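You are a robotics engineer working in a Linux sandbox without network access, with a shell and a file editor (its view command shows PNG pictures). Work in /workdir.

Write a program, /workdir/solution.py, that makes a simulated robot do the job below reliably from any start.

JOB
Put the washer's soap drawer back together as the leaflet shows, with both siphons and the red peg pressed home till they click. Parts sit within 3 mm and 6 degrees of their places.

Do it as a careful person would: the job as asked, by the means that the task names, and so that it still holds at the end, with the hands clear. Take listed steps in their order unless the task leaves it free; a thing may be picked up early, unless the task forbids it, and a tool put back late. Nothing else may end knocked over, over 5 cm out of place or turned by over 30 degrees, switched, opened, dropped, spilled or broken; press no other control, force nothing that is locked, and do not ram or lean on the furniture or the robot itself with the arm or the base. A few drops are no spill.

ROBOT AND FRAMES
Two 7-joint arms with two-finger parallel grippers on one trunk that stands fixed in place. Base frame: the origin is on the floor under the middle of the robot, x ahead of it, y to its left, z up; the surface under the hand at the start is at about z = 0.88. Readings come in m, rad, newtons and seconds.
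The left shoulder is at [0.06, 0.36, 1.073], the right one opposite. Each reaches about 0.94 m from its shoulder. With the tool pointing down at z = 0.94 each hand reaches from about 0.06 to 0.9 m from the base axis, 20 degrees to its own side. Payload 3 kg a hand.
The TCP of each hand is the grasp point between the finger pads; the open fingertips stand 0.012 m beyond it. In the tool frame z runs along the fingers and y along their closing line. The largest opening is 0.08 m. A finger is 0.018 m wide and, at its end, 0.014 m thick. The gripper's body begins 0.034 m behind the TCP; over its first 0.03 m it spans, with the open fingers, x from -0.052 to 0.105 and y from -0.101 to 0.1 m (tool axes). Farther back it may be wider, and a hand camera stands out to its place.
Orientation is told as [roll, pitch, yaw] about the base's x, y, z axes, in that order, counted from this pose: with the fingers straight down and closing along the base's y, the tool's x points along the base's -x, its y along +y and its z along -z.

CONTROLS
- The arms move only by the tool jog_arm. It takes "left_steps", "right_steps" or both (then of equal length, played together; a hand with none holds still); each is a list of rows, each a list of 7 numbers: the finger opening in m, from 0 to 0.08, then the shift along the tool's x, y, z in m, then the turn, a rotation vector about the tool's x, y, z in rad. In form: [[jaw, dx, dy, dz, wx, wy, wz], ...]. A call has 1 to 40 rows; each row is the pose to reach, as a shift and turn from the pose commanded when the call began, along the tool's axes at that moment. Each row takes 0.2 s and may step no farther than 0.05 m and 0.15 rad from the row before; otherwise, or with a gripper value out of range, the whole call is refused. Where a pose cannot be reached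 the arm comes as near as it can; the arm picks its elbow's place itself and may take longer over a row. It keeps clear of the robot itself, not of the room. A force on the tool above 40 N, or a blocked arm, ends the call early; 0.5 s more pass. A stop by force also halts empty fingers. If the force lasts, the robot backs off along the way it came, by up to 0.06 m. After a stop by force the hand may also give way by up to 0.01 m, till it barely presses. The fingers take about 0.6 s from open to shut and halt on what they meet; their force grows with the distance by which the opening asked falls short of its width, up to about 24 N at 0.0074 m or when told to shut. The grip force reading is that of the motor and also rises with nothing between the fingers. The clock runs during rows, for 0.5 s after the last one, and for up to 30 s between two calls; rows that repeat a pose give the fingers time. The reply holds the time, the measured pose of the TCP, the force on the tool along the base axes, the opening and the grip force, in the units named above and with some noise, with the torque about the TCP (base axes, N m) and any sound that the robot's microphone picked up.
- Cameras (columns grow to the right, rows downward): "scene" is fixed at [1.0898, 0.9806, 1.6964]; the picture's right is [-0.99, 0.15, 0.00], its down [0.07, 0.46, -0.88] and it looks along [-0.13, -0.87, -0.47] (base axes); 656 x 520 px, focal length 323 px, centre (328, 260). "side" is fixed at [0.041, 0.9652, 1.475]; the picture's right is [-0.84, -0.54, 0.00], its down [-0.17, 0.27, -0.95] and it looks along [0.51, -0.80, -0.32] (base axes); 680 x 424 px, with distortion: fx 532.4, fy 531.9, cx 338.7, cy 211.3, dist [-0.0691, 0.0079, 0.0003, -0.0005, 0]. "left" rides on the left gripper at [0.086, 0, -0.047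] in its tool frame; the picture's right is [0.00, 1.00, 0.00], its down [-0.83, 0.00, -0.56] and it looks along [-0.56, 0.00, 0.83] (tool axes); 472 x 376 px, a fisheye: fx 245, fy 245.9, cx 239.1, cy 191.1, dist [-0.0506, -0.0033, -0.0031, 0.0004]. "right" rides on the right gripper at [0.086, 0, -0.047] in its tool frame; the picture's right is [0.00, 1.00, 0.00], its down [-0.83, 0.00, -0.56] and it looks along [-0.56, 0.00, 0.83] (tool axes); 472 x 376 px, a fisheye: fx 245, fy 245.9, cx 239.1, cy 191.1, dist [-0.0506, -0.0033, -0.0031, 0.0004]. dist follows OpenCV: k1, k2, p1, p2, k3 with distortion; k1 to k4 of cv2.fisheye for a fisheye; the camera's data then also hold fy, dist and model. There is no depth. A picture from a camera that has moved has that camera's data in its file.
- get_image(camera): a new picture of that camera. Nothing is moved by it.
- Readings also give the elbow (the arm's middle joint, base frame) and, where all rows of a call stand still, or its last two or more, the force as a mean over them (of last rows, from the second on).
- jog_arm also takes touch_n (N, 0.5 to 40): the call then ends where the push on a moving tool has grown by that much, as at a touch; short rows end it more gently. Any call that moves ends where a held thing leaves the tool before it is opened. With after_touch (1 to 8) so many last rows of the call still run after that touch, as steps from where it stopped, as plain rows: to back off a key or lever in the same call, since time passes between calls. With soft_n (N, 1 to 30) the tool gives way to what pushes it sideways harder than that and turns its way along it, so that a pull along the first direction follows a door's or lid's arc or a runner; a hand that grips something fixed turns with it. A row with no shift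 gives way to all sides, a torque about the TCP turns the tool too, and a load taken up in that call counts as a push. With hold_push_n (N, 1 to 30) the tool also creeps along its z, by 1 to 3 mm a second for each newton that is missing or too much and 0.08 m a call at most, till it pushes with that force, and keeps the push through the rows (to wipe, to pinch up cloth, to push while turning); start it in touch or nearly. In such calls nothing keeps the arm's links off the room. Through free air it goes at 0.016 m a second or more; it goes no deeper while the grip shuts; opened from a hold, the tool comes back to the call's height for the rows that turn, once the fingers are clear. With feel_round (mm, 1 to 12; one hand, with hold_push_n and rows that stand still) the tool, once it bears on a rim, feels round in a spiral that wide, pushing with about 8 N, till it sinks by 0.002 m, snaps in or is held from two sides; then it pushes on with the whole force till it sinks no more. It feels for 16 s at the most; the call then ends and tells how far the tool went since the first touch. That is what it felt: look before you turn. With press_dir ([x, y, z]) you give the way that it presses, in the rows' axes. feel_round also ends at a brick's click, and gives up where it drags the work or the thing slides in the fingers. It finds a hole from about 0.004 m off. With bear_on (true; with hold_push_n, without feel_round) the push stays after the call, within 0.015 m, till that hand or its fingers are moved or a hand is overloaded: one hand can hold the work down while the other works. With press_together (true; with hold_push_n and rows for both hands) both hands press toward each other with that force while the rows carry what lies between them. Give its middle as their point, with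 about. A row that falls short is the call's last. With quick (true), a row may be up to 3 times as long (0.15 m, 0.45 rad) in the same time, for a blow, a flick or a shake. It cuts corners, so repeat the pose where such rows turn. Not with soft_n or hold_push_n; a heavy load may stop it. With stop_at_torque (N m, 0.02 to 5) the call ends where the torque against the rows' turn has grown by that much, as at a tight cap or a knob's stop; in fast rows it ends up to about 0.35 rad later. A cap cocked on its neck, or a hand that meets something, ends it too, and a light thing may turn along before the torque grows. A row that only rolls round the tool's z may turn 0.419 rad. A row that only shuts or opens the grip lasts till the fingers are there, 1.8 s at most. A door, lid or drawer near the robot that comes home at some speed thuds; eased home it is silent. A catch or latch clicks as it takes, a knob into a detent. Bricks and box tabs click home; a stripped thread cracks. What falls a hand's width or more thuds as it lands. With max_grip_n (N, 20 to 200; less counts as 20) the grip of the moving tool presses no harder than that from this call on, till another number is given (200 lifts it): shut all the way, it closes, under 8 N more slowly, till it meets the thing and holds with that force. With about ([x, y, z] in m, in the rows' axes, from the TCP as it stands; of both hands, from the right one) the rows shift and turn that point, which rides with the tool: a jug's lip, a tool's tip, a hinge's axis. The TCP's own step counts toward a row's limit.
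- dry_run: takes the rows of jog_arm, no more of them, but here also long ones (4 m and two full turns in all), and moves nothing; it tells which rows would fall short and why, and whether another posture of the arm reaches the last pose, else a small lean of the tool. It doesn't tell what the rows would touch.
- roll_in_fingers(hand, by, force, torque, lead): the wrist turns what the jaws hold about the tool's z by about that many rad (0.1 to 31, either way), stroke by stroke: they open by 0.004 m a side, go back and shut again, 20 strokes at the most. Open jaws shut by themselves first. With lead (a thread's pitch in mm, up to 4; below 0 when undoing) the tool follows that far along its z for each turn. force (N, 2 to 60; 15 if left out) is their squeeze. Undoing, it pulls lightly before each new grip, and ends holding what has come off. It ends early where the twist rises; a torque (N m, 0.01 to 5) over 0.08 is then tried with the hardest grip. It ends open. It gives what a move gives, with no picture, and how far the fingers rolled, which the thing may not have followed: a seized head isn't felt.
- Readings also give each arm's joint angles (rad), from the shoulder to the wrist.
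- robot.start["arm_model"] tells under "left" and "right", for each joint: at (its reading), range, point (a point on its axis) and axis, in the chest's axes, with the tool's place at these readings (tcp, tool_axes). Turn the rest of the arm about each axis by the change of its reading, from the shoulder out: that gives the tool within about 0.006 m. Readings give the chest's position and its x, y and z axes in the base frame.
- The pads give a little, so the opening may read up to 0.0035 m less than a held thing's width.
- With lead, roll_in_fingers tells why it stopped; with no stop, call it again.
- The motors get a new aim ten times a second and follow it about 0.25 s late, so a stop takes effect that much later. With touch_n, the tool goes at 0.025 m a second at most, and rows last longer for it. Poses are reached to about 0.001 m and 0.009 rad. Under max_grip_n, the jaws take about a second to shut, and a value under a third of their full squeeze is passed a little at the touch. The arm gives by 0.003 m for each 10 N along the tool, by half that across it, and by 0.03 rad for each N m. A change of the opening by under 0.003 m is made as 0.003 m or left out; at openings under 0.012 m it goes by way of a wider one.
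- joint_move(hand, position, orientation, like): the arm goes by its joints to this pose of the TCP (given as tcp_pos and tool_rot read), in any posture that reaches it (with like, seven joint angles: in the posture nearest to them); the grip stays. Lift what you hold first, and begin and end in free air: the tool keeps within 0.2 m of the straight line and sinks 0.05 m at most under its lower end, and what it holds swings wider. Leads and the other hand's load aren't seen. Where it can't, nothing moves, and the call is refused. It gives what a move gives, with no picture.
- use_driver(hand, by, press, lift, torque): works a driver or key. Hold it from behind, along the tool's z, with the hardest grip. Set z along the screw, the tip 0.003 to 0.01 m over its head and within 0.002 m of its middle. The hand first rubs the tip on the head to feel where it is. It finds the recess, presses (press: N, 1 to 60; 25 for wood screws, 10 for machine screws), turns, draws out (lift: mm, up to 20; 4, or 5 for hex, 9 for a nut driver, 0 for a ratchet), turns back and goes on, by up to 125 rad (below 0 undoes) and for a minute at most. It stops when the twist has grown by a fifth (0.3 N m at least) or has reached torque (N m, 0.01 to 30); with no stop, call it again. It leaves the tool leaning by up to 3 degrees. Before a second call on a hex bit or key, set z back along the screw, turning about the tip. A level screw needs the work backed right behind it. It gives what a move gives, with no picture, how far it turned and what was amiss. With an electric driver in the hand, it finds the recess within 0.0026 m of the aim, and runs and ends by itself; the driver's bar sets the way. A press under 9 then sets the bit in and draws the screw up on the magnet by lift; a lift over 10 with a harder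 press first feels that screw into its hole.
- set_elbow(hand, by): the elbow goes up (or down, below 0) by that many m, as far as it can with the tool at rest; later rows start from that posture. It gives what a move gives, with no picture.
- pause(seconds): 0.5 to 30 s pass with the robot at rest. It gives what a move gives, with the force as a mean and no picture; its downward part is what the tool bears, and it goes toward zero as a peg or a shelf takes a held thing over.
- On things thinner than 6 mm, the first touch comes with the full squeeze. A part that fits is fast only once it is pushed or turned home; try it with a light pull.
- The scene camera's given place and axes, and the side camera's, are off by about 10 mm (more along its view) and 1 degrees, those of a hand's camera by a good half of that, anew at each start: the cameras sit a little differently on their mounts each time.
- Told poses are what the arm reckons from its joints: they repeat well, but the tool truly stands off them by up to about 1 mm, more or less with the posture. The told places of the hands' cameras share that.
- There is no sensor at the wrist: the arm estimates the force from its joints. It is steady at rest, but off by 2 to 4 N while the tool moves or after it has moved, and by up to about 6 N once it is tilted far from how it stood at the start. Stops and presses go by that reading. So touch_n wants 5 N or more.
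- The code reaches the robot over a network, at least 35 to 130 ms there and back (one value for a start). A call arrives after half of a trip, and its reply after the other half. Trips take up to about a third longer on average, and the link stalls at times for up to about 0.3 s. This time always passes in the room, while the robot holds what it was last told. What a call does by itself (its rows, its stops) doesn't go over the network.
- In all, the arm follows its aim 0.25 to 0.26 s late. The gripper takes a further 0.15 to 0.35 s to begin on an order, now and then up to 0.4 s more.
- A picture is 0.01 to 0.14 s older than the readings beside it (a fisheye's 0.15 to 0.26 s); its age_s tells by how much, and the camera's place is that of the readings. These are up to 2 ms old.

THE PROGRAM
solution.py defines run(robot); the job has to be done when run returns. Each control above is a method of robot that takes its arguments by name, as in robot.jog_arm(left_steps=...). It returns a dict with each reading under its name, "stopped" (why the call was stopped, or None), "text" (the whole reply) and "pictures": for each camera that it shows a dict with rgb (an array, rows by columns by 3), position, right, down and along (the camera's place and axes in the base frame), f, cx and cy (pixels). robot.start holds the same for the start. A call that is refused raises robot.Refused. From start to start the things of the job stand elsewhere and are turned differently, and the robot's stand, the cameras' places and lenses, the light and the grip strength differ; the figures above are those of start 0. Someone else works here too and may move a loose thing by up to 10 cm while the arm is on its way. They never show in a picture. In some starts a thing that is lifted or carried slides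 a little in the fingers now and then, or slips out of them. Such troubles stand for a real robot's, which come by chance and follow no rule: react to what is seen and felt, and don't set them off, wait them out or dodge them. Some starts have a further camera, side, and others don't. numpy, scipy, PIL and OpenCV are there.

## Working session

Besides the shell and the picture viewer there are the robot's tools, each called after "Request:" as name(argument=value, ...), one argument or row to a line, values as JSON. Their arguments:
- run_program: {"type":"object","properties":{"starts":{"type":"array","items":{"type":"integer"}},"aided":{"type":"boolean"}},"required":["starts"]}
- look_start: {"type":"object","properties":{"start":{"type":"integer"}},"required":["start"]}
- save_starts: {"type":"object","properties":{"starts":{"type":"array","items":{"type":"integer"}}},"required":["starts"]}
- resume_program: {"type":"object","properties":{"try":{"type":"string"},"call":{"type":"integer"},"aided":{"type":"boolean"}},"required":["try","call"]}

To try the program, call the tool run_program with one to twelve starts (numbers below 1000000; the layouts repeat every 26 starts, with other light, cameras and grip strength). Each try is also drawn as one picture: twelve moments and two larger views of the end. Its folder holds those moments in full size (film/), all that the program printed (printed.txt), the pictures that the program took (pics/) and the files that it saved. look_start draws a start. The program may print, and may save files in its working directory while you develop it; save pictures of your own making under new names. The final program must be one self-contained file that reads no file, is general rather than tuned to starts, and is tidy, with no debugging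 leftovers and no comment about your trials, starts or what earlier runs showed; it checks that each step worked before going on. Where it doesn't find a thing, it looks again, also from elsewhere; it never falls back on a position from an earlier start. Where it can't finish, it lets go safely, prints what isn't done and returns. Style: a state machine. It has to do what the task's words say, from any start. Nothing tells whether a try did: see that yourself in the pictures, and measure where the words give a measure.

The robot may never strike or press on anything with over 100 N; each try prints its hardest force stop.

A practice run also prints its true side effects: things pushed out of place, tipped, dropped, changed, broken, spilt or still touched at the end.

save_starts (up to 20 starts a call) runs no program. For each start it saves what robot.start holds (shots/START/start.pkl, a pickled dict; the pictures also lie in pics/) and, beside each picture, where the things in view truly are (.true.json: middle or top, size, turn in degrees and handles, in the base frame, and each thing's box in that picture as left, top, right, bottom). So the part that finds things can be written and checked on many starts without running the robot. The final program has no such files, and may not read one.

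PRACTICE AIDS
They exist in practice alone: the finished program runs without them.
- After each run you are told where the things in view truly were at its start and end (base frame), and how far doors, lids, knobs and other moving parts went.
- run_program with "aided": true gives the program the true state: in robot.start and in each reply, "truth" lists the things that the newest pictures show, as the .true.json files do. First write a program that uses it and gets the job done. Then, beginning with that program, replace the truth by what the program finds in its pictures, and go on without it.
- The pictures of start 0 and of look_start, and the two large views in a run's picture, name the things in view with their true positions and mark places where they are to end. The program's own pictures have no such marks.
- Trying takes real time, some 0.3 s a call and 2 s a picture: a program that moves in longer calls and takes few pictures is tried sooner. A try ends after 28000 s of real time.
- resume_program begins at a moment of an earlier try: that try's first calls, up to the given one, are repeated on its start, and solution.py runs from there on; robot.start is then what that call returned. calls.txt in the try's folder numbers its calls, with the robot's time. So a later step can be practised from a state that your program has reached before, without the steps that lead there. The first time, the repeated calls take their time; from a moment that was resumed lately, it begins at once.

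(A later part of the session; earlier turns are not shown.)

```bash
cd /workdir && wc src/*.py && cat src/j_job.py
```

```text
   246   1313  10752 src/a_geom.py
   211   1784  12045 src/b_model.py
   184   1211  10115 src/c_view.py
   308   1953  15889 src/d_find.py
   169   1121   8996 src/e_arm.py
   126    621   5701 src/f_rig.py
   229   1452  12353 src/g_scene.py
   258   1856  16452 src/h_plan.py
    76    397   3863 src/i_move.py
   317   1504  14484 src/j_job.py
  2124  13212 110650 total


# ---------------------------------------------------------------------------
# The job, as a state machine: each state does one step, checks it, and returns the next state
# ---------------------------------------------------------------------------

def cloud(middle, halves):
    return middle + np.array(list(itertools.product((-1, 1), repeat=3))) * halves


class Job:
    MOST_SETBACKS = 9

    def __init__(self, robot):
        self.rig = Rig(robot)
        self.scene = Scene(self.rig)
        self.planner = Planner(self.rig, self.scene)
        self.mover = Mover(self.rig, self.scene, self.planner)
        self.calibration, self.part, self.helper = None, None, None
        self.setbacks, self.moves, self.checks = 0, 0, 0

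    def run(self):
        state = self.find_drawer
        while state:
            try:
                state = state()
            except Setback as setback:
                print(f"{self.part.name if self.part else 'looking round'}: {setback}")
                self.setbacks += 1
                state = self.recover if self.setbacks < 40 else None
        self.finish()

    # Getting to know the bench

    def find_drawer(self):
        rig, scene, views = self.rig, self.scene, []
        for hand in HANDS:
            rig.slide(hand, raised(rig.tool(hand), 1.28 - rig.tool(hand)[2, 3]), 0.04)
        shift = self.planner.rng.normal(size=3) * (0.05, 0.04, 0) * min(self.setbacks, 1)
        for hand in HANDS:
            self.mover.park(OTHER[hand])
            tool = pose(shift + (0.55, 0.2 * SIDE[hand], 1.26), TOOL_DOWN)
            found = self.planner.stances(hand, tool[None, None], np.zeros(1), scene.things())
            if self.mover.go([stance for stance, _ in found]):
                views.append(rig.picture(hand))
        fits = find_drawer(views) if views else []
        if not any(fit.support > 0.55 for fit in fits):
            raise Setback("the drawer is not to be seen")
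        self.calibration = Calibration(max(fits, key=lambda fit: fit.support).pose)
        for view, fit in zip(views, fits):
            if fit.support > 0.5:
                self.calibration.add(view, fit)
        scene.views = views
        scene.place_drawer(self.calibration.drawer, sure=False)
        return self.calibrate

    def calibrate(self):
        rig, scene, calibration = self.rig, self.scene, self.calibration
        for hand in HANDS:
            self.mover.park(OTHER[hand])
            turns, misses = [], 0

            def merit(ways, tools):
                news = [size(turn_vector(tools[:, :3, :3] @ axes.T)) for axes in turns] + [np.full(len(tools), 1.1)]
                return 2 * np.min(news, 0) + 2 * from_above(ways, 0.8)

            while len(turns) < 5 and misses < 4:
                rig.mount.update(calibration.mounts)
                view = fit = None
                if self.mover.go(self.planner.viewpoints(hand, apply(scene.drawer, cloud(0.05 * EZ, (0.1, 0.06, 0))), 0.22, merit)):
                    view = rig.picture(hand)
                    fit = fit_drawer(view, calibration.drawer, [5 * MM, 11 * MM, 18 * MM])
                if fit is None or fit.support < 0.6:
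                    misses += 1
                    continue
                if fit_drawer(view, fit.pose @ ABOUT_TURN, []).support > fit.support + 0.02 and not scene.sure:
                    raise Setback("the drawer lies the other way round")
                calibration.add(view, fit)
                scene.place_drawer(calibration.drawer, sure=True)
                scene.views.append(view)
                turns.append(rig.tool(hand)[:3, :3])
            if len(turns) < 3:
                raise Setback(f"the {hand} camera does not show the drawer well")
        rig.mount.update(calibration.mounts)
        scene.settle_views()
        return self.survey

    def survey(self):
        """Looks over the bench, and wider if something is still missing."""
        scene = self.scene
        near = [(-0.23, 0.03), (0.23, 0.03)] + [(0, 0.03)] * (not scene.views)
        for places in (near, [(0, -0.22), (0, 0.13), (-0.3, -0.2), (0.3, -0.2), (-0.35, 0.1), (0.35, 0.1)]):
            for x, y in places:
                self.mover.look_round(apply(scene.bench, cloud((x, y, 0.03), (0.08, 0.07, 0))), 0.23, 3 if places is near else 2)
            scene.search_all()
            if all(part.pose is not None for part in scene.parts if part is self.part or not self.part):
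                break
        scene.unknown = None
        return self.choose

    # One part after the other

    def choose(self):
        waiting = [part for part in self.scene.parts if not part.done and part.setbacks < self.MOST_SETBACKS]
        self.part, self.moves = waiting[0] if waiting else None, 0
        return self.inspect if waiting else self.check_all

    def inspect(self):
        """Finds the part in close pictures from two sides."""
        part, scene = self.part, self.scene
        for _ in range(3):
            if part.pose is None:
                break
            before = part.pose
            self.mover.look_round(apply(before, part.shape.filling[:12]), 0.12 + part.shape.radius, 2,
                                  (lambda ways: 2 * np.abs(ways @ before[:3, 2])) if part.kind.bored else None, part)
            scene.search(part)
            if part.pose is not None and apart(part.pose, before, part.kind)[0] < 0.04:
                in_guide = scene.proud(part, part.pose) < np.inf
                return self.verify if part.clicked or (in_guide and part.presses < 3) else self.pick
        part.setbacks += 1
        scene.views = []
        return self.survey

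    def pick(self):
        part, rig = self.part, self.rig
        plans = self.planner.pick_plans(part)
        if not plans:
            part.setbacks += 3
            raise Setback("there is no room for a hand to take it")
        plans = [plan for plan in plans if plan.hand == plans[0].hand]
        hand = plans[0].hand
        self.mover.park(OTHER[hand])
        rig.grip(hand, max(plan.grasp.openings(plan.spare) for plan in plans[:3]))
        plan = self.mover.go(plans)
        if plan is None:
            raise Setback("no free way leads to it")
        self.close_on(plan)
        rig.slide(hand, raised(rig.tool(hand), 16 * MM), 3 * MM, touch_n=20)
        rig.slide(hand, raised(rig.tool(hand), LIFT - 16 * MM), 8 * MM)
        return self.hold

    def close_on(self, plan):
        """From its stance, a hand closes in on the part, looking as it goes, and grips it."""
        part, rig, scene, hand, grasp = self.part, self.rig, self.scene, plan.hand, plan.grasp
        opening, axis = grasp.openings(plan.spare), part.pose[:3, 2]
        rig.grip(hand, opening)
        for back in (None, 18 * MM):
            if back:
                rig.slide(hand, backed(part.pose @ grasp.tools, back), 5 * MM, touch_n=TOUCH)
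            if not scene.confirm(part, scene.look(hand)) or part.pose[:3, 2] @ axis < 0:
                raise Setback("it does not lie as it seemed to")
        goal = part.pose @ grasp.tools
        rig.slide(hand, backed(goal, 16 * MM), 2 * MM, touch_n=TOUCH)
        rig.line(hand, goal, 2 * MM, touch_n=TOUCH)
        if not rig.near(hand, goal, 3 * MM):
            raise Setback("the fingers met something on the way in")
        width = rig.grip(hand, 0)
        if not (12 * MM < width if grasp.costs >= UNSURE else abs(width + 0.8 * MM - grasp.widths) < 2.2 * MM + 0.03 * width):
            rig.grip(hand, opening)
            raise Setback(f"the fingers shut to {width / MM:.1f} mm instead of {grasp.widths / MM:.1f} mm")
        scene.take(part, hand, grasp)

    def check_hold(self, *hands):
        """Looks at how the part sits in the fingers."""
        part = self.part
        if not self.scene.holds(part) or self.scene.measure_hold(part, [self.scene.look(hand) for hand in hands]) < 0.8:
            raise Setback("it is not in the fingers as it should be")

    def hold(self):
        """With the part in a hand: to its seat if this hold allows that, else to the other hand, else onto the table."""
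        part = self.part
        self.moves += 1
        if part.grasp.costs >= UNSURE or self.moves > 5 or part.setbacks >= self.MOST_SETBACKS:
            return self.put_down
        self.check_hold(part.holder)
        self.mover.park(OTHER[part.holder])
        stance = self.mover.go(self.planner.place_plans(part))
        if stance is None:
            return self.hand_over
        part.grasp = Grasps(stance.grasp.tools, part.grasp.widths, part.grasp.costs)
        return self.insert

    def hand_over(self):
        part, rig, mover = self.part, self.rig, self.mover
        giver, taker = part.holder, OTHER[part.holder]
        for giving, taking in itertools.islice(self.planner.pass_plans(part), 8):
            rig.grip(taker, taking.grasp.openings(taking.spare))
            if mover.go([giving]) and mover.go([taking]):
                break
        else:
            return self.put_down
        self.check_hold(giver)
        opening = part.grasp.openings(SPARE)
        self.close_on(taking)
        rig.grip(giver, opening)
        rig.slide(giver, backed(rig.tool(giver), APPROACH), 5 * MM)
        return self.hold

    def put_down(self):
        part, rig, scene = self.part, self.rig, self.scene
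        hand = part.holder
        self.mover.park(OTHER[hand])
        if self.mover.go(self.planner.put_down_plans(part)) is None:
            raise Setback("there is no free place to put it down")
        start = rig.tool(hand)
        rig.slide(hand, raised(start, 20 * MM - LIFT), 5 * MM, touch_n=TOUCH)
        rig.line(hand, raised(start, -LIFT - 2 * MM), 1.2 * MM, touch_n=TOUCH)
        rig.grip(hand, rig.opening(hand) + 20 * MM)
        scene.let_go(part)
        rig.slide(hand, raised(rig.tool(hand), LIFT), 5 * MM)
        part.setbacks += 1
        return self.choose

    def over_seat(self, height):
        return raised(self.scene.goal(self.part), height) @ self.part.grasp.tools

    def insert(self):
        part, rig, scene = self.part, self.rig, self.scene
        hand = part.holder
        self.helper = OTHER[hand] if self.mover.go(self.planner.watch_plans(part)) else None
        self.aim(part.hover + ABOVE_HOVER, np.inf)
        for attempt in range(5):
            rig.slide(hand, self.over_seat(part.hover), 5 * MM, touch_n=TOUCH)
            self.aim(part.hover, 1.5 * MM)
            if not rig.line(hand, self.over_seat(part.entry + 3 * MM), 2.5 * MM, 0.3 * MM, touch_n=TOUCH):
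                rig.line(hand, self.over_seat(part.release), 1.5 * MM, 3 * MM, touch_n=TOUCH)
            if not scene.holds(part):
                raise Setback("it has slipped out of the fingers")
            if rig.near(hand, self.over_seat(part.release), 3 * MM):
                break
            rig.slide(hand, raised(rig.tool(hand), self.over_seat(part.hover)[2, 3] - rig.tool(hand)[2, 3]), 3 * MM)
        else:
            raise Setback("it does not go into its place")
        rig.grip(hand, part.grasp.openings(SPARE))
        scene.let_go(part)
        part.presses = 0
        rig.slide(hand, backed(rig.tool(hand), APPROACH), 4 * MM)
        return self.press if part.clicks else self.verify

    def aim(self, height, within):
        """Brings the part right over its seat, by what both hands' cameras show."""
        part, rig = self.part, self.rig
        for _ in range(3):
            self.check_hold(*filter(None, (part.holder, self.helper)))
            near = rig.near(part.holder, self.over_seat(height), within)
            if within < np.inf:
                rig.slide(part.holder, self.over_seat(height), 2 * MM, 0.4 * MM)
            if near:
                break

    def press(self):
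        """The shut fingertips push the part down its guide: firmly if it has to click, else lightly."""
        part, rig, scene = self.part, self.rig, self.scene
        part.presses += 1
        plans = self.planner.press_plans(part)
        hand = plans[0].hand if plans else HANDS[0]
        self.mover.park(OTHER[hand])
        rig.grip(hand, 0)
        stance = self.mover.go([plan for plan in plans if plan.hand == hand])
        if stance is None:
            raise Setback("no hand gets over it to press it")
        scene.look(hand)
        height = np.clip(scene.proud(part, part.pose), 0, part.entry)
        rig.line(hand, raised(stance.tool, height + 4 * MM - APPROACH), 3 * MM, 0.5 * MM, touch_n=TOUCH)
        rig.sounds = ""
        rig.push(hand, -EZ, rig.tool(hand)[2, 3] - stance.tool[2, 3] + APPROACH + 5 * MM, 29 if part.clicks else 10)
        part.clicked = part.clicks and (part.clicked or "snap" in rig.sounds or "click" in rig.sounds)
        rig.slide(hand, stance.tool, 6 * MM)
        scene.views = []
        return self.verify

    def verify(self):
        part, scene = self.part, self.scene
        top = part.shape.points[np.argsort(part.shape.points[:, 2])[-12:]]
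        self.mover.look_round(apply(scene.goal(part), top), 0.17, 2, None, part)
        if not scene.find_at_seat(part) and not part.clicked:
            raise Setback("it does not sit in its place")
        if part.clicked if part.clicks else scene.proud(part, part.pose) < 2.5 * MM:
            part.done, part.pose = True, scene.goal(part)
            return self.choose
        if part.presses < 3:
            return self.press
        raise Setback("it does not go home")

    def check_all(self):
        return None

    def recover(self):
        part, scene = self.part, self.scene
        if part and part.holder and not scene.holds(part):
            self.rig.grip(part.holder, 0.03)
            scene.lose(part)
        for hand in sorted(HANDS, key=lambda hand: scene.load(hand) is not None):
            self.mover.withdraw(hand)
        if not scene.white:
            scene.bench = None
            return self.find_drawer
        if part is None:
            return self.survey
        part.setbacks += 1
        scene.views = []
        return self.hold if part.holder else self.choose

    def finish(self):
        for hand in HANDS:
            try:
                self.mover.withdraw(hand)
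                self.mover.park(hand)
            except Setback as setback:
                print(setback)
        missing = [part.name for part in self.scene.parts if not part.done]
        print("Not done: " + ", ".join(missing) if missing else "The drawer is together.")


def run(robot):
    Job(robot).run()
```

```bash
cd /workdir && cat src/a_geom.py src/b_model.py
```

```text
import itertools
import math
from collections import namedtuple

import cv2
import numpy as np
from scipy.optimize import least_squares
from scipy.spatial import cKDTree
from scipy.spatial.transform import Rotation

# ---------------------------------------------------------------------------
# Poses (4 x 4 matrices; most helpers also take stacks of them)
# ---------------------------------------------------------------------------

MM = 0.001
DEG = math.pi / 180
EX, EY, EZ = np.eye(3)
HANDS = ("left", "right")
OTHER = {"left": "right", "right": "left"}
TOOL_DOWN = np.diag([-1.0, 1.0, -1.0])


def pose(position=(0, 0, 0), axes=np.eye(3)):
    position, axes = np.asarray(position, float), np.asarray(axes, float)
    out = np.zeros(np.broadcast_shapes(position.shape[:-1], axes.shape[:-2]) + (4, 4))
    out[..., :3, :3], out[..., :3, 3], out[..., 3, 3] = axes, position, 1
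    return out


def turn(vector):
    vector = np.asarray(vector, float)
    return Rotation.from_rotvec(vector.reshape(-1, 3)).as_matrix().reshape(vector.shape + (3,))


def turn_vector(axes):
    return Rotation.from_matrix(axes.reshape(-1, 3, 3)).as_rotvec().reshape(axes.shape[:-1])


def inverse(t):
    back = np.swapaxes(t[..., :3, :3], -1, -2)
    return pose(-(back @ t[..., :3, 3:])[..., 0], back)


def apply(t, points):
    return points @ np.swapaxes(t[..., :3, :3], -1, -2) + t[..., None, :3, 3]


def spot(t, point):
    return t[..., :3, :3] @ np.asarray(point, float) + t[..., :3, 3]


def nudge(six):
    six = np.asarray(six, float)
    return pose(six[..., :3], turn(six[..., 3:]))


def difference(a, b):
    """The shift and turn that lead from pose a to pose b, in the axes of a."""
    between = inverse(a) @ b
    return np.concatenate([between[..., :3, 3], turn_vector(between[..., :3, :3])], -1)


def shifted(t, by):
    return pose(t[..., :3, 3] + by, t[..., :3, :3])


def raised(t, by):
    return shifted(t, by * EZ)


def backed(tool, by):
    return tool @ pose((0, 0, -by))


def unit(v):
    return v / (np.linalg.norm(v, axis=-1, keepdims=True) + 1e-12)


def axes_from(z, x):
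    z = unit(np.asarray(z, float))
    x = unit(x - z * np.sum(x * z, -1, keepdims=True))
    return np.stack([x, np.cross(z, x), np.broadcast_to(z, x.shape)], -1)


def size(v):
    return np.linalg.norm(v, axis=-1)


def spins(count):
    return pose(axes=turn(np.arange(count)[:, None] * 2 * math.pi / count * EZ))


ABOUT_TURN = spins(2)[1]


# ---------------------------------------------------------------------------
# Solids made of boxes: distances and rays
# ---------------------------------------------------------------------------

class Boxes:
    """Oriented boxes. frames may carry leading axes: one set of boxes for each of several poses."""

    def __init__(self, frames, halves):
        self.frames, self.halves = frames, halves

    @staticmethod
    def spanning(spans):
        """From rows of x0, x1, y0, y1, z0, z1 in mm."""
        spans = np.array(spans, float).reshape(-1, 3, 2) * MM
        return Boxes(pose(spans.mean(2)), np.abs(spans[..., 1] - spans[..., 0]) / 2)

    @staticmethod
    def around(x, y, z0, z1, radius, count=4):
        """An upright cylinder (mm) as a star of boxes."""
        axes = turn(np.arange(count)[:, None] * math.pi / count * EZ)
        half = np.array([radius, radius * math.tan(math.pi / 2 / count), (z1 - z0) / 2]) * MM
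        return Boxes(pose(np.array([x, y, (z0 + z1) / 2]) * MM, axes), np.tile(half, (count, 1)))

    @staticmethod
    def join(sets):
        sets = [s for s in sets if s is not None] or [Boxes.spanning([])]
        lead = np.broadcast_shapes(*[s.frames.shape[:-3] for s in sets])
        return Boxes(np.concatenate([np.broadcast_to(s.frames, lead + s.frames.shape[-3:]) for s in sets], -3),
                     np.concatenate([s.halves for s in sets]))

    def at(self, t):
        return Boxes(t[..., None, :, :] @ self.frames, self.halves)

    def grown(self, by):
        return Boxes(self.frames, np.maximum(self.halves + by, 0.1 * MM))

    def corners(self):
        signs = np.array(list(itertools.product((-1, 1), repeat=3)))
        points = apply(self.frames, signs * self.halves[:, None])
        return points.reshape(points.shape[:-3] + (-1, 3))

    def distance(self, points):
        """Signed distance of points (..., 3) from each box: (..., boxes)."""
        back = inverse(self.frames)
        local = (points @ back[:, :3, :3].reshape(-1, 3).T).reshape(points.shape[:-1] + self.halves.shape) + back[:, :3, 3]
        over = np.abs(local) - self.halves
        return size(np.maximum(over, 0)) + np.minimum(over.max(-1), 0)

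    def gap(self, fixed, enough=0.03):
        """The least gap to the fixed boxes for each pose, by separating axes; below 0 where they overlap."""
        lead = self.frames.shape[:-3]
        frames = self.frames.reshape((-1,) + self.frames.shape[-3:])
        out = np.full(len(frames), float(enough))
        if not len(fixed.halves) or not frames.size:
            return out.reshape(lead)
        for start in range(0, len(frames), 400):
            some = frames[start:start + 400]
            n, i, j = np.nonzero(fixed.distance(some[..., :3, 3]) - size(self.halves)[:, None] < enough)
            between = inverse(some)[n, i] @ fixed.frames[j]
            r, t, a, b = between[:, :3, :3], between[:, :3, 3], self.halves[i], fixed.halves[j]
            q = np.abs(r)
            best = np.maximum((np.abs(t) - a - np.einsum("nij,nj->ni", q, b)).max(1),
                              (np.abs(np.einsum("nij,ni->nj", r, t)) - b - np.einsum("nij,ni->nj", q, a)).max(1))
            near = best < enough
            n, r, q, t, a, b, best = n[near], r[near], q[near], t[near], a[near], b[near], best[near]
            u, v = [1, 2, 0], [2, 0, 1]
            apart = (np.abs(t[:, v, None] * r[:, u] - t[:, u, None] * r[:, v])
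                     - a[:, u, None] * q[:, v] - a[:, v, None] * q[:, u]
                     - b[:, None, u] * q[:, :, v] - b[:, None, v] * q[:, :, u])
            sine = np.sqrt(np.maximum(1 - r * r, 1e-12))
            best = np.maximum(best, np.where(sine > 0.02, apart / sine, -1).reshape(-1, 9).max(1, initial=-1))
            np.minimum.at(out, start + n, best)
        return out.reshape(lead)

    def depth(self, origins, rays):
        """How far each ray (n, 3) runs before it is in a box, for each pose; inf where it meets none."""
        back = inverse(self.frames).astype(np.float32)
        origins = np.broadcast_to(origins, rays.shape).T.astype(np.float32)
        rays = rays.T.astype(np.float32)
        out = np.full(self.frames.shape[:-3] + (rays.shape[1],), np.inf, np.float32)
        for k, half in enumerate(self.halves.astype(np.float32)):
            axes = back[..., k, :3, :3]
            steps = 1 / (axes @ rays + np.float32(1e-9))
            middle = -(axes @ origins + back[..., k, :3, 3:]) * steps
            reach = np.abs(steps) * half[:, None]
            enter, leave = np.maximum((middle - reach).max(-2), 0), (middle + reach).min(-2)
            np.minimum(out, np.where(enter < leave, enter, np.inf), out=out)
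        return out


class Shape:
    """A rigid thing of boxes and turned bodies (mm), with points along its edges for the cameras.

    A turned body is (x, y, profile), the profile being (z, radius) pairs from the bottom up and, for a
    hollow, down again inside. Each edge point has a direction and the normals of its two faces.
    """

    FACETS = 36

    def __init__(self, boxes=(), turned=(), step=2.5):
        flat = Boxes.spanning(boxes)
        outer, inner, edges = [flat], [flat.grown(-0.15 * MM)], [self._box_edges(flat, step * MM)]
        for x, y, profile in turned:
            edges.append(self._turned_edges(x, y, np.array(profile, float), step))
            for (z0, r0), (z1, r1) in zip(profile, profile[1:]):
                if z1 - z0 > 3:
                    outer.append(Boxes.around(x, y, z0, z1, max(r0, r1)))
                    inner.append(Boxes.around(x, y, z0 + 0.2, z1 - 0.2, 0.9 * min(r0, r1)))
                elif z1 > z0:
                    outer.append(Boxes.around(x, y, z0, z1, (r0 + r1) / 2))
        self.solid, self.core = Boxes.join(outer), Boxes.join(inner)
        self.points, self.along, self.face_a, self.face_b = np.concatenate(edges, 1)
        self.sharp = np.sum(self.face_a * self.face_b, 1) < 0.3
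        self.middle = np.average(self.solid.frames[:, :3, 3], 0, self.solid.halves.prod(1))
        self.radius = size(self.points - self.middle).max()
        filling = np.random.default_rng(0).uniform(self.points.min(0), self.points.max(0), (3000, 3))
        self.filling = filling[self.core.distance(filling).min(1) < 0][:150]

    @staticmethod
    def _box_edges(flat, step):
        rows = [np.zeros((4, 0, 3))]
        for frame, half in zip(flat.frames, flat.halves):
            for k, sa, sb in itertools.product(range(3), (-1, 1), (-1, 1)):
                t, a, b = np.eye(3)[k], sa * np.eye(3)[k - 1], sb * np.eye(3)[k - 2]
                count = max(1, int(2 * half[k] / step + 0.37))
                points = frame[:3, 3] + (a + b) * half + np.outer((np.arange(count) + 0.5) / count * 2 - 1, t * half)
                beside = points[:, None] + 0.4 * MM * np.array([a - b, b - a, a + b])
                points = points[flat.distance(beside).min((1, 2)) > 0]
                rows.append(np.stack(np.broadcast_arrays(points, t, a, b)))
        return np.concatenate(rows, 1)

    def _turned_edges(self, x, y, profile, step):
        angles = np.arange(self.FACETS) * 2 * math.pi / self.FACETS
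        out, before, after = [np.stack([np.cos(angles + d), np.sin(angles + d), 0 * angles], 1)
                              for d in (0, -math.pi / self.FACETS, math.pi / self.FACETS)]
        profile = np.vstack([[profile[0, 0], 0], profile, [profile[-1, 0], 0]])
        ways = unit(np.diff(profile, axis=0))
        rows = []
        for k in range(1, len(profile) - 1):
            (z, r), (a, b) = profile[k], ways[k - 1:k + 1]
            if a[1] * b[0] - a[0] * b[1] > 0:
                rows.append(np.stack([(np.array([x, y, z]) + r * out) * MM, np.cross(EZ, out),
                                      a[0] * out - a[1] * EZ, b[0] * out - b[1] * EZ]))
            if b[0] > 0.5:
                count = max(1, int(size(profile[k + 1] - profile[k]) / step + 0.37))
                for share in (np.arange(count) + 0.5) / count:
                    z, r = profile[k] + share * (profile[k + 1] - profile[k])
                    rows.append(np.stack([(np.array([x, y, z]) + r * out) * MM, b[0] * EZ + b[1] * out,
                                          b[0] * before - b[1] * EZ, b[0] * after - b[1] * EZ]))
        return np.concatenate(rows, 1)



# ---------------------------------------------------------------------------
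# The hand, the bench and the drawer (all sizes in mm)
# ---------------------------------------------------------------------------

TABLE_TOP, BOARD_TOP = 0.880, 0.889
WIDE_OPEN = 0.08
CAMERA = pose([0.086, 0, -0.047], axes_from([-0.562, 0, 0.827], EY))


def both_sides(spans):
    return [span for x0, x1, y0, y1, z0, z1 in spans for span in ((x0, x1, y0, y1, z0, z1), (x0, x1, -y1, -y0, z0, z1))]


def both_ends(spans):
    return [span for x0, x1, *rest in spans for span in ((x0, x1, *rest), (-x1, -x0, *rest))]


PALM = Boxes.spanning([(-19, 19, -102, 102, -48, -34), (-26, 26, -104, 104, -72, -48), (-32, 32, -104, 104, -104, -72),
                       (-53, -20, -17, 17, -80, -44), (-46, 46, -46, 46, -156, -100), (-30, 30, -92, 92, -142, -100)])
LENS = Boxes.spanning([(68, 112, -15, 15, -83, -44), (25, 80, -6, 6, -96, -60)])


def fingers(opening):
    half = opening / 2 / MM
    return Boxes.spanning(both_sides([(-9, 9, half, half + 14.5, 2, 12), (-9.5, 9.5, half, half + 18, -10, 2),
                                      (-11, 11, half + 5, half + 26, -35, -10)]))


def hand_boxes(opening):
    return Boxes.join([fingers(opening), PALM, LENS])


# The drawer's frame: origin under the middle of its box, x toward the rail for the front, z up.
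RIM = 46
BODY = Shape(
    boxes=[(-113, 113, -63, 63, 0, 4), (-110, 110, -1.55, 1.55, 4, 45.9), (-136.8, -113, -13, 13, 16, 30),
           (113, 117.5, -18, 18, 0, 45.9), (117.5, 121.4, -25.9, 25.9, 0, 45.9)]
    + both_sides([(-113, 113, 59.9, 63, 4, 45.9)]) + both_ends([(109.9, 113, -59.9, 59.9, 4, 45.9)]),
    turned=[(-75, -31, [(4, 3.6), (29.1, 3.6)]), (60, -31, [(4, 3.6), (29.1, 3.6)])], step=4)

# What is fixed on the bench, in the frame of the drawer as it stands in its corner blocks.
RACKS = [(-200, -50), (-260, -50), (-200, 30), (-260, 30)]
BOARD = (-300, 300, -110, 160, -30, 0)
FITTINGS = Boxes.spanning(
    [(x + a, x + b, y - 20, y + 20, 0, 14) for x, y in RACKS for a, b in ((-10.8, -2.7), (2.7, 10.8))]
    + [(230.5, 238.8, 30, 130, 0, 14), (255.2, 263.5, 30, 130, 0, 14)]
    + both_ends(both_sides([(113.5, 120, 43, 61, 0, 10), (88, 112, 63.5, 70, 0, 10)])))
FURNITURE = Boxes.join([
    Boxes.around(580, -55, -10, 45, 175), Boxes.around(580, -55, 45, 240, 155),
    Boxes.spanning([(395, 440, -100, -10, -10, 240), (298, 400, -72, -38, 204, 238), (-680, -388, -123, 175, -10, 18),
                    (-600, -427, -200, 250, -10, 15), (-585, -455, -200, 250, -10, 285), (-545, -495, 250, 340, 100, 260),
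                    (250, 350, 165, 325, -10, 40), (380, 500, 215, 335, -10, 35)])])
TABLE = Boxes.spanning([(-700, 700, -450, 330, -100, -9)])
BENCH = Boxes.join([TABLE, Boxes.spanning([BOARD, (-900, 900, -700, 700, -100, -9.5)])])
WORKPLACE = Boxes.spanning([(-470, 450, -380, 250, -9, 75)])

# The leaflet's frame: origin under its middle, x along its foot, y toward its back.
LEAFLET_GUESS = pose([0.01, 0.275, TABLE_TOP - BOARD_TOP])
LEAFLET_FACE = pose([0, -0.0725, 0], turn(-14 * DEG * EX))
LEAFLET_SHEET = Shape(boxes=[(-210, 210, 0, 1, 0, 296)], step=8)
LEAFLET = Boxes.join([Boxes.spanning([(-212, 212, -1, 30, 0, 297)]).at(LEAFLET_FACE),
                      Boxes.spanning([(-212, 212, -20, 75, 0, 200), (-212, 212, -45, 0, 0, 100)])])


# ---------------------------------------------------------------------------
# The loose parts: shapes, ways to hold them, and their places in the drawer
# ---------------------------------------------------------------------------

UNSURE = 5.0


class Grasps:
    """Tool poses in a part's frame, each with the width between the pads and a cost (from UNSURE on: no firm hold)."""

    def __init__(self, tools, widths, costs):
        self.tools, self.widths, self.costs = tools, widths, costs

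    def __getitem__(self, index):
        return Grasps(self.tools[index], self.widths[index], self.costs[index])

    def openings(self, spare):
        return np.clip(np.asarray(self.widths) + 2 * spare, 12.5 * MM, WIDE_OPEN)

    def hands(self, spare):
        """The hand's boxes in the tool's frame, the fingers standing `spare` off the part."""
        boxes = hand_boxes(0)
        frames = np.tile(boxes.frames, np.shape(self.widths) + (1, 1, 1))
        count = len(fingers(0).halves)
        frames[..., :count, 1, 3] += np.sign(frames[..., :count, 1, 3]) * self.openings(spare)[..., None] / 2
        return Boxes(frames, boxes.halves)


def pinches(closing, width, patch, anchors, cost=0.0, step=15):
    """Grasps that close along one axis of a part on a patch (x0 .. z1), from all round that axis.

    The fingertips reach past each anchor point. Grasps that cover little of the patch cost more.
    """
    low, high = np.array(patch, float).reshape(3, 2).T
    points = np.random.default_rng(0).uniform(low, high, (600, 3)) * MM
    area = np.prod(np.sort(high - low)[1:])
    y = np.eye(3)[closing]
    rows = []
    for angle, way, anchor, past in itertools.product(range(0, 360, step), (1, -1), anchors, (3, 6, 10)):
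        z = turn(y * angle * DEG) @ np.eye(3)[closing - 1]
        tool = pose((np.array(anchor) + z * (past - 12)) * MM, axes_from(z, way * np.cross(y, z)))
        local = apply(inverse(tool), points) / MM
        covered = local[(np.abs(local[:, 0]) < 8.5) & (np.abs(local[:, 2] - 1) < 10.5)]
        if len(covered) / len(points) * area > 30:
            reach = size(covered[:, [0, 2]].std(0))
            rows.append((tool, width * MM, cost + 0.25 * max(0, 6 - reach) + 0.15 * (past < 8) + 0.3 * (past < 5)))
    return rows


def skewed(middle, length, radius):
    """Grasps aslant a lying cylinder. They hold it in no certain way, but do to fetch it out of a corner."""
    rows = []
    for angle, tilt, way, past in itertools.product((15, 30, 45, 60, 75, 105, 120, 135, 150, 165), range(-30, 31, 15), (1, -1), (3, 6)):
        y = turn(EX * angle * DEG) @ EZ
        z = turn(y * tilt * DEG) @ EX
        width = length * abs(y[2]) + 2 * radius * abs(y[1])
        rows.append((pose((middle * EZ + z * (past - 12)) * MM, axes_from(z, way * np.cross(y, z))), width * MM, UNSURE + 0.5 * (past < 5)))
    return rows


class Kind:
    """A kind of part. It looks the same after `turns` even turns about its z; racks are where it can stand."""

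    def __init__(self, colour, shape, turns, rows, racks=(), shiny=(), bored=False):
        self.colour, self.shape, self.spins, self.round, self.bored = colour, shape, spins(turns), turns > 2, bored
        self.racks, self.shiny = [pose((x * MM, y * MM, 0)) for x, y in racks], Boxes.spanning(shiny)
        grasps = Grasps(*map(np.array, zip(*rows)))
        grasps.costs += 12 * size(grasps.tools[:, :3, 3] - shape.middle)
        for back in (0, 10 * MM, 20 * MM, 35 * MM):
            grasps = grasps[grasps.hands(2.5 * MM).at(backed(grasps.tools, back)).gap(shape.solid, 0.005) > 0.6 * MM]
        keys = np.round((self.spins[:, None] @ grasps.tools)[..., :3, :].reshape(turns, -1, 12), 4) + 0.0
        firsts = {min(map(bytes, keys[:, k])): k for k in reversed(range(keys.shape[1]))}
        self.grasps = grasps[sorted(firsts.values())]


def siphon(colour):
    return Kind(colour, Shape(turned=[(0, 0, [(0, 9.3), (37.2, 9.3), (39, 7.6)])]), 24,
                pinches(1, 19, (-2, 2, 0, 0, 0, 37), [(0, 0, z) for z in (7, 13, 19, 26, 33)])
                + pinches(2, 39, (-7, 7, -7, 7, 19.5, 19.5), [(0, 0, 19.5)], 1.0, step=360)
                + pinches(2, 39, (-8, 8, -8, 8, 19.5, 19.5), [(-8, 0, 19.5), (8, 0, 19.5)], UNSURE, step=360)
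                + skewed(19.5, 39, 9.5), bored=True)


def plate(colour):
    return Kind(colour, Shape(boxes=[(-1.9, 1.9, -28.45, 28.45, 0, 42), (-1.9, 1.9, -13.6, 13.6, 42, 59.7)]), 2,
                pinches(0, 4, (0, 0, -13, 13, 40, 60), [(0, 0, 53)])
                + pinches(0, 4, (0, 0, -13, 13, 15, 60), [(0, 0, 45), (0, 0, 37)])
                + pinches(0, 4, (0, 0, -28, 28, 0, 42), [(0, 20, 32), (0, 20, 10), (0, 0, 8)], 0.5, step=30)
                + pinches(1, 57, (-2, 2, 0, 0, 0, 42), [(0, 0, 12), (0, 0, 30), (5, 0, 12), (5, 0, 30)], 0.8)
                + pinches(2, 60, (-2, 2, -13, 13, 30, 30), [(0, 0, 30), (5, 0, 30)], 1.2), racks=RACKS)


BEAKER = Kind("teal", Shape(turned=[(0, 0, [(0, 16.8), (28, 18.9), (55, 20.9), (55, 17.8), (30, 16)])]), 24,
              [row for z in (12, 28, 49) for row in pinches(1, 34.8 + z * 0.145, (-3, 3, 0, 0, 0, 55), [(0, 0, z)])])
COVER = Kind("pink", Shape(boxes=[(-30, 30, -31.4, 31.4, 8, 11), (-15.5, 15.5, -2.6, 2.6, 11, 26)]
                           + both_sides([(-26.5, 26.5, 25.6, 28.6, 0, 8)])), 2,
             pinches(1, 6, (-15, 15, 0, 0, 11, 26), [(0, 0, 23), (9, 0, 23)])
             + pinches(0, 60, (0, 0, -31, 31, 8, 11), [(0, 0, 9.5), (0, 18, 9.5)], 1.0)
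             + pinches(1, 63, (-30, 30, 0, 0, 8, 11), [(0, 0, 9.5), (18, 0, 9.5)], 1.0)
             + pinches(2, 3, (16, 30, -24, 24, 9.5, 9.5), [(25, 0, 9.5)], 0.8, step=30))
PEG = Kind("red", Shape(turned=[(0, 0, [(0, 2.3), (2.5, 3.5), (12, 3.5), (12, 8.9), (31.7, 8.9), (35, 7.3)])]), 24,
           pinches(1, 18, (-2, 2, 0, 0, 12, 32), [(0, 0, 18), (0, 0, 23), (0, 0, 28)])
           + pinches(1, 7, (-2, 2, 0, 0, 0, 12), [(0, 0, 0.5), (0, 0, 2), (0, 0, 4.5)], 0.3) + skewed(21, 35, 9))
FRONT = Kind("black", Shape(boxes=[(0, 7, -72, 72, 0, 64), (7, 19, -44, 44, 43, 53.5), (-8, 0, -33, 33, 46, 52)]
                            + both_sides([(-8, 0, 27, 33, 0, 46), (-8, -5, 18.8, 27, 0, 46)]), step=3.5), 1,
             pinches(0, 7, (3.5, 3.5, -72, 72, 53, 64), [(3.5, 0, 61)])
             + pinches(0, 7, (3.5, 3.5, -72, 72, 0, 64), [(3.5, y, z) for y in (-60, 60) for z in (12, 32, 54)], 1.0, step=30)
             + pinches(2, 64, (0, 7, -72, 72, 32, 32), [(3.5, y, 32) for y in (-20, 0, 20)], 0.3)
             + pinches(2, 64, (0, 7, -72, 72, 32, 32), [(3.5, y, 32) for y in (-55, -38, 38, 55)], 0.8)
             + pinches(1, 66, (-8, 0, 0, 0, 0, 52), [(-7, 0, 18), (-7, 0, 36)], 0.3)
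             + pinches(2, 10.5, (7, 19, -44, 44, 48.2, 48.2), [(16, y, 48.2) for y in (-32, 0, 32)], 0.5),
             racks=[(247.5, 80)], shiny=[(7, 19, -44, 44, 43, 53.5)])


class Part:
    """A part of the job: its seat in the drawer, and what is known of it.

    Above the seat (all in mm), it meets its guide at `entry` and is let go at `release`; `play` is
    how far it may be off along the drawer's x and y and still go in.
    """

    def __init__(self, name, kind, seat, entry, play, release=0, clicks=False):
        self.name, self.kind, self.shape, self.clicks = name, kind, kind.shape, clicks
        self.seat, self.entry, self.release = pose(np.array(seat) * MM), entry * MM, release * MM
        self.hover = max((RIM + 7) * MM - self.seat[2, 3], self.entry + 7 * MM)
        grid = np.array([(x * play[0], y * play[1], 0) for x in range(-2, 3) for y in range(-2, 3)]) * 1.6 * MM
        self.offsets = grid[np.argsort(size(grid))[:11]]
        self.pose, self.bore = None, 0.0
        self.holder, self.grasp, self.known_hold = None, None, None
        self.clicked, self.done = False, False
        self.presses, self.setbacks = 0, 0


def leaflet_steps():
    divider = plate("grey")
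    return [Part("softener siphon", siphon("purple"), (-75, -31, 4.5), 25, (1.2, 1.2), 9, clicks=True),
            Part("bleach siphon", siphon("yellow"), (60, -31, 4.5), 25, (1.2, 1.2), 9, clicks=True),
            Part("first divider", divider, (0, -31, 4), 42, (1.3, 0.65)),
            Part("second divider", divider, (40, 31, 4), 42, (1.3, 0.65)),
            Part("fluff sieve", plate("green"), (-80, 31, 4), 42, (1.3, 0.65)),
            Part("liquid gate", plate("blue"), (-20, 31, 4), 42, (1.3, 0.65)),
            Part("measuring beaker", BEAKER, (78, 31, 4), 7, (0.8, 0.8)),
            Part("softener cover", COVER, (-78, -31, 38), 8, (1.0, 0.6)),
            Part("release peg", PEG, (-125, 0, 18.5), 11.5, (0.8, 0.8), 5.5, clicks=True),
            Part("drawer front", FRONT, (122, 0, 0), 46, (0.5, 0.9))]
```

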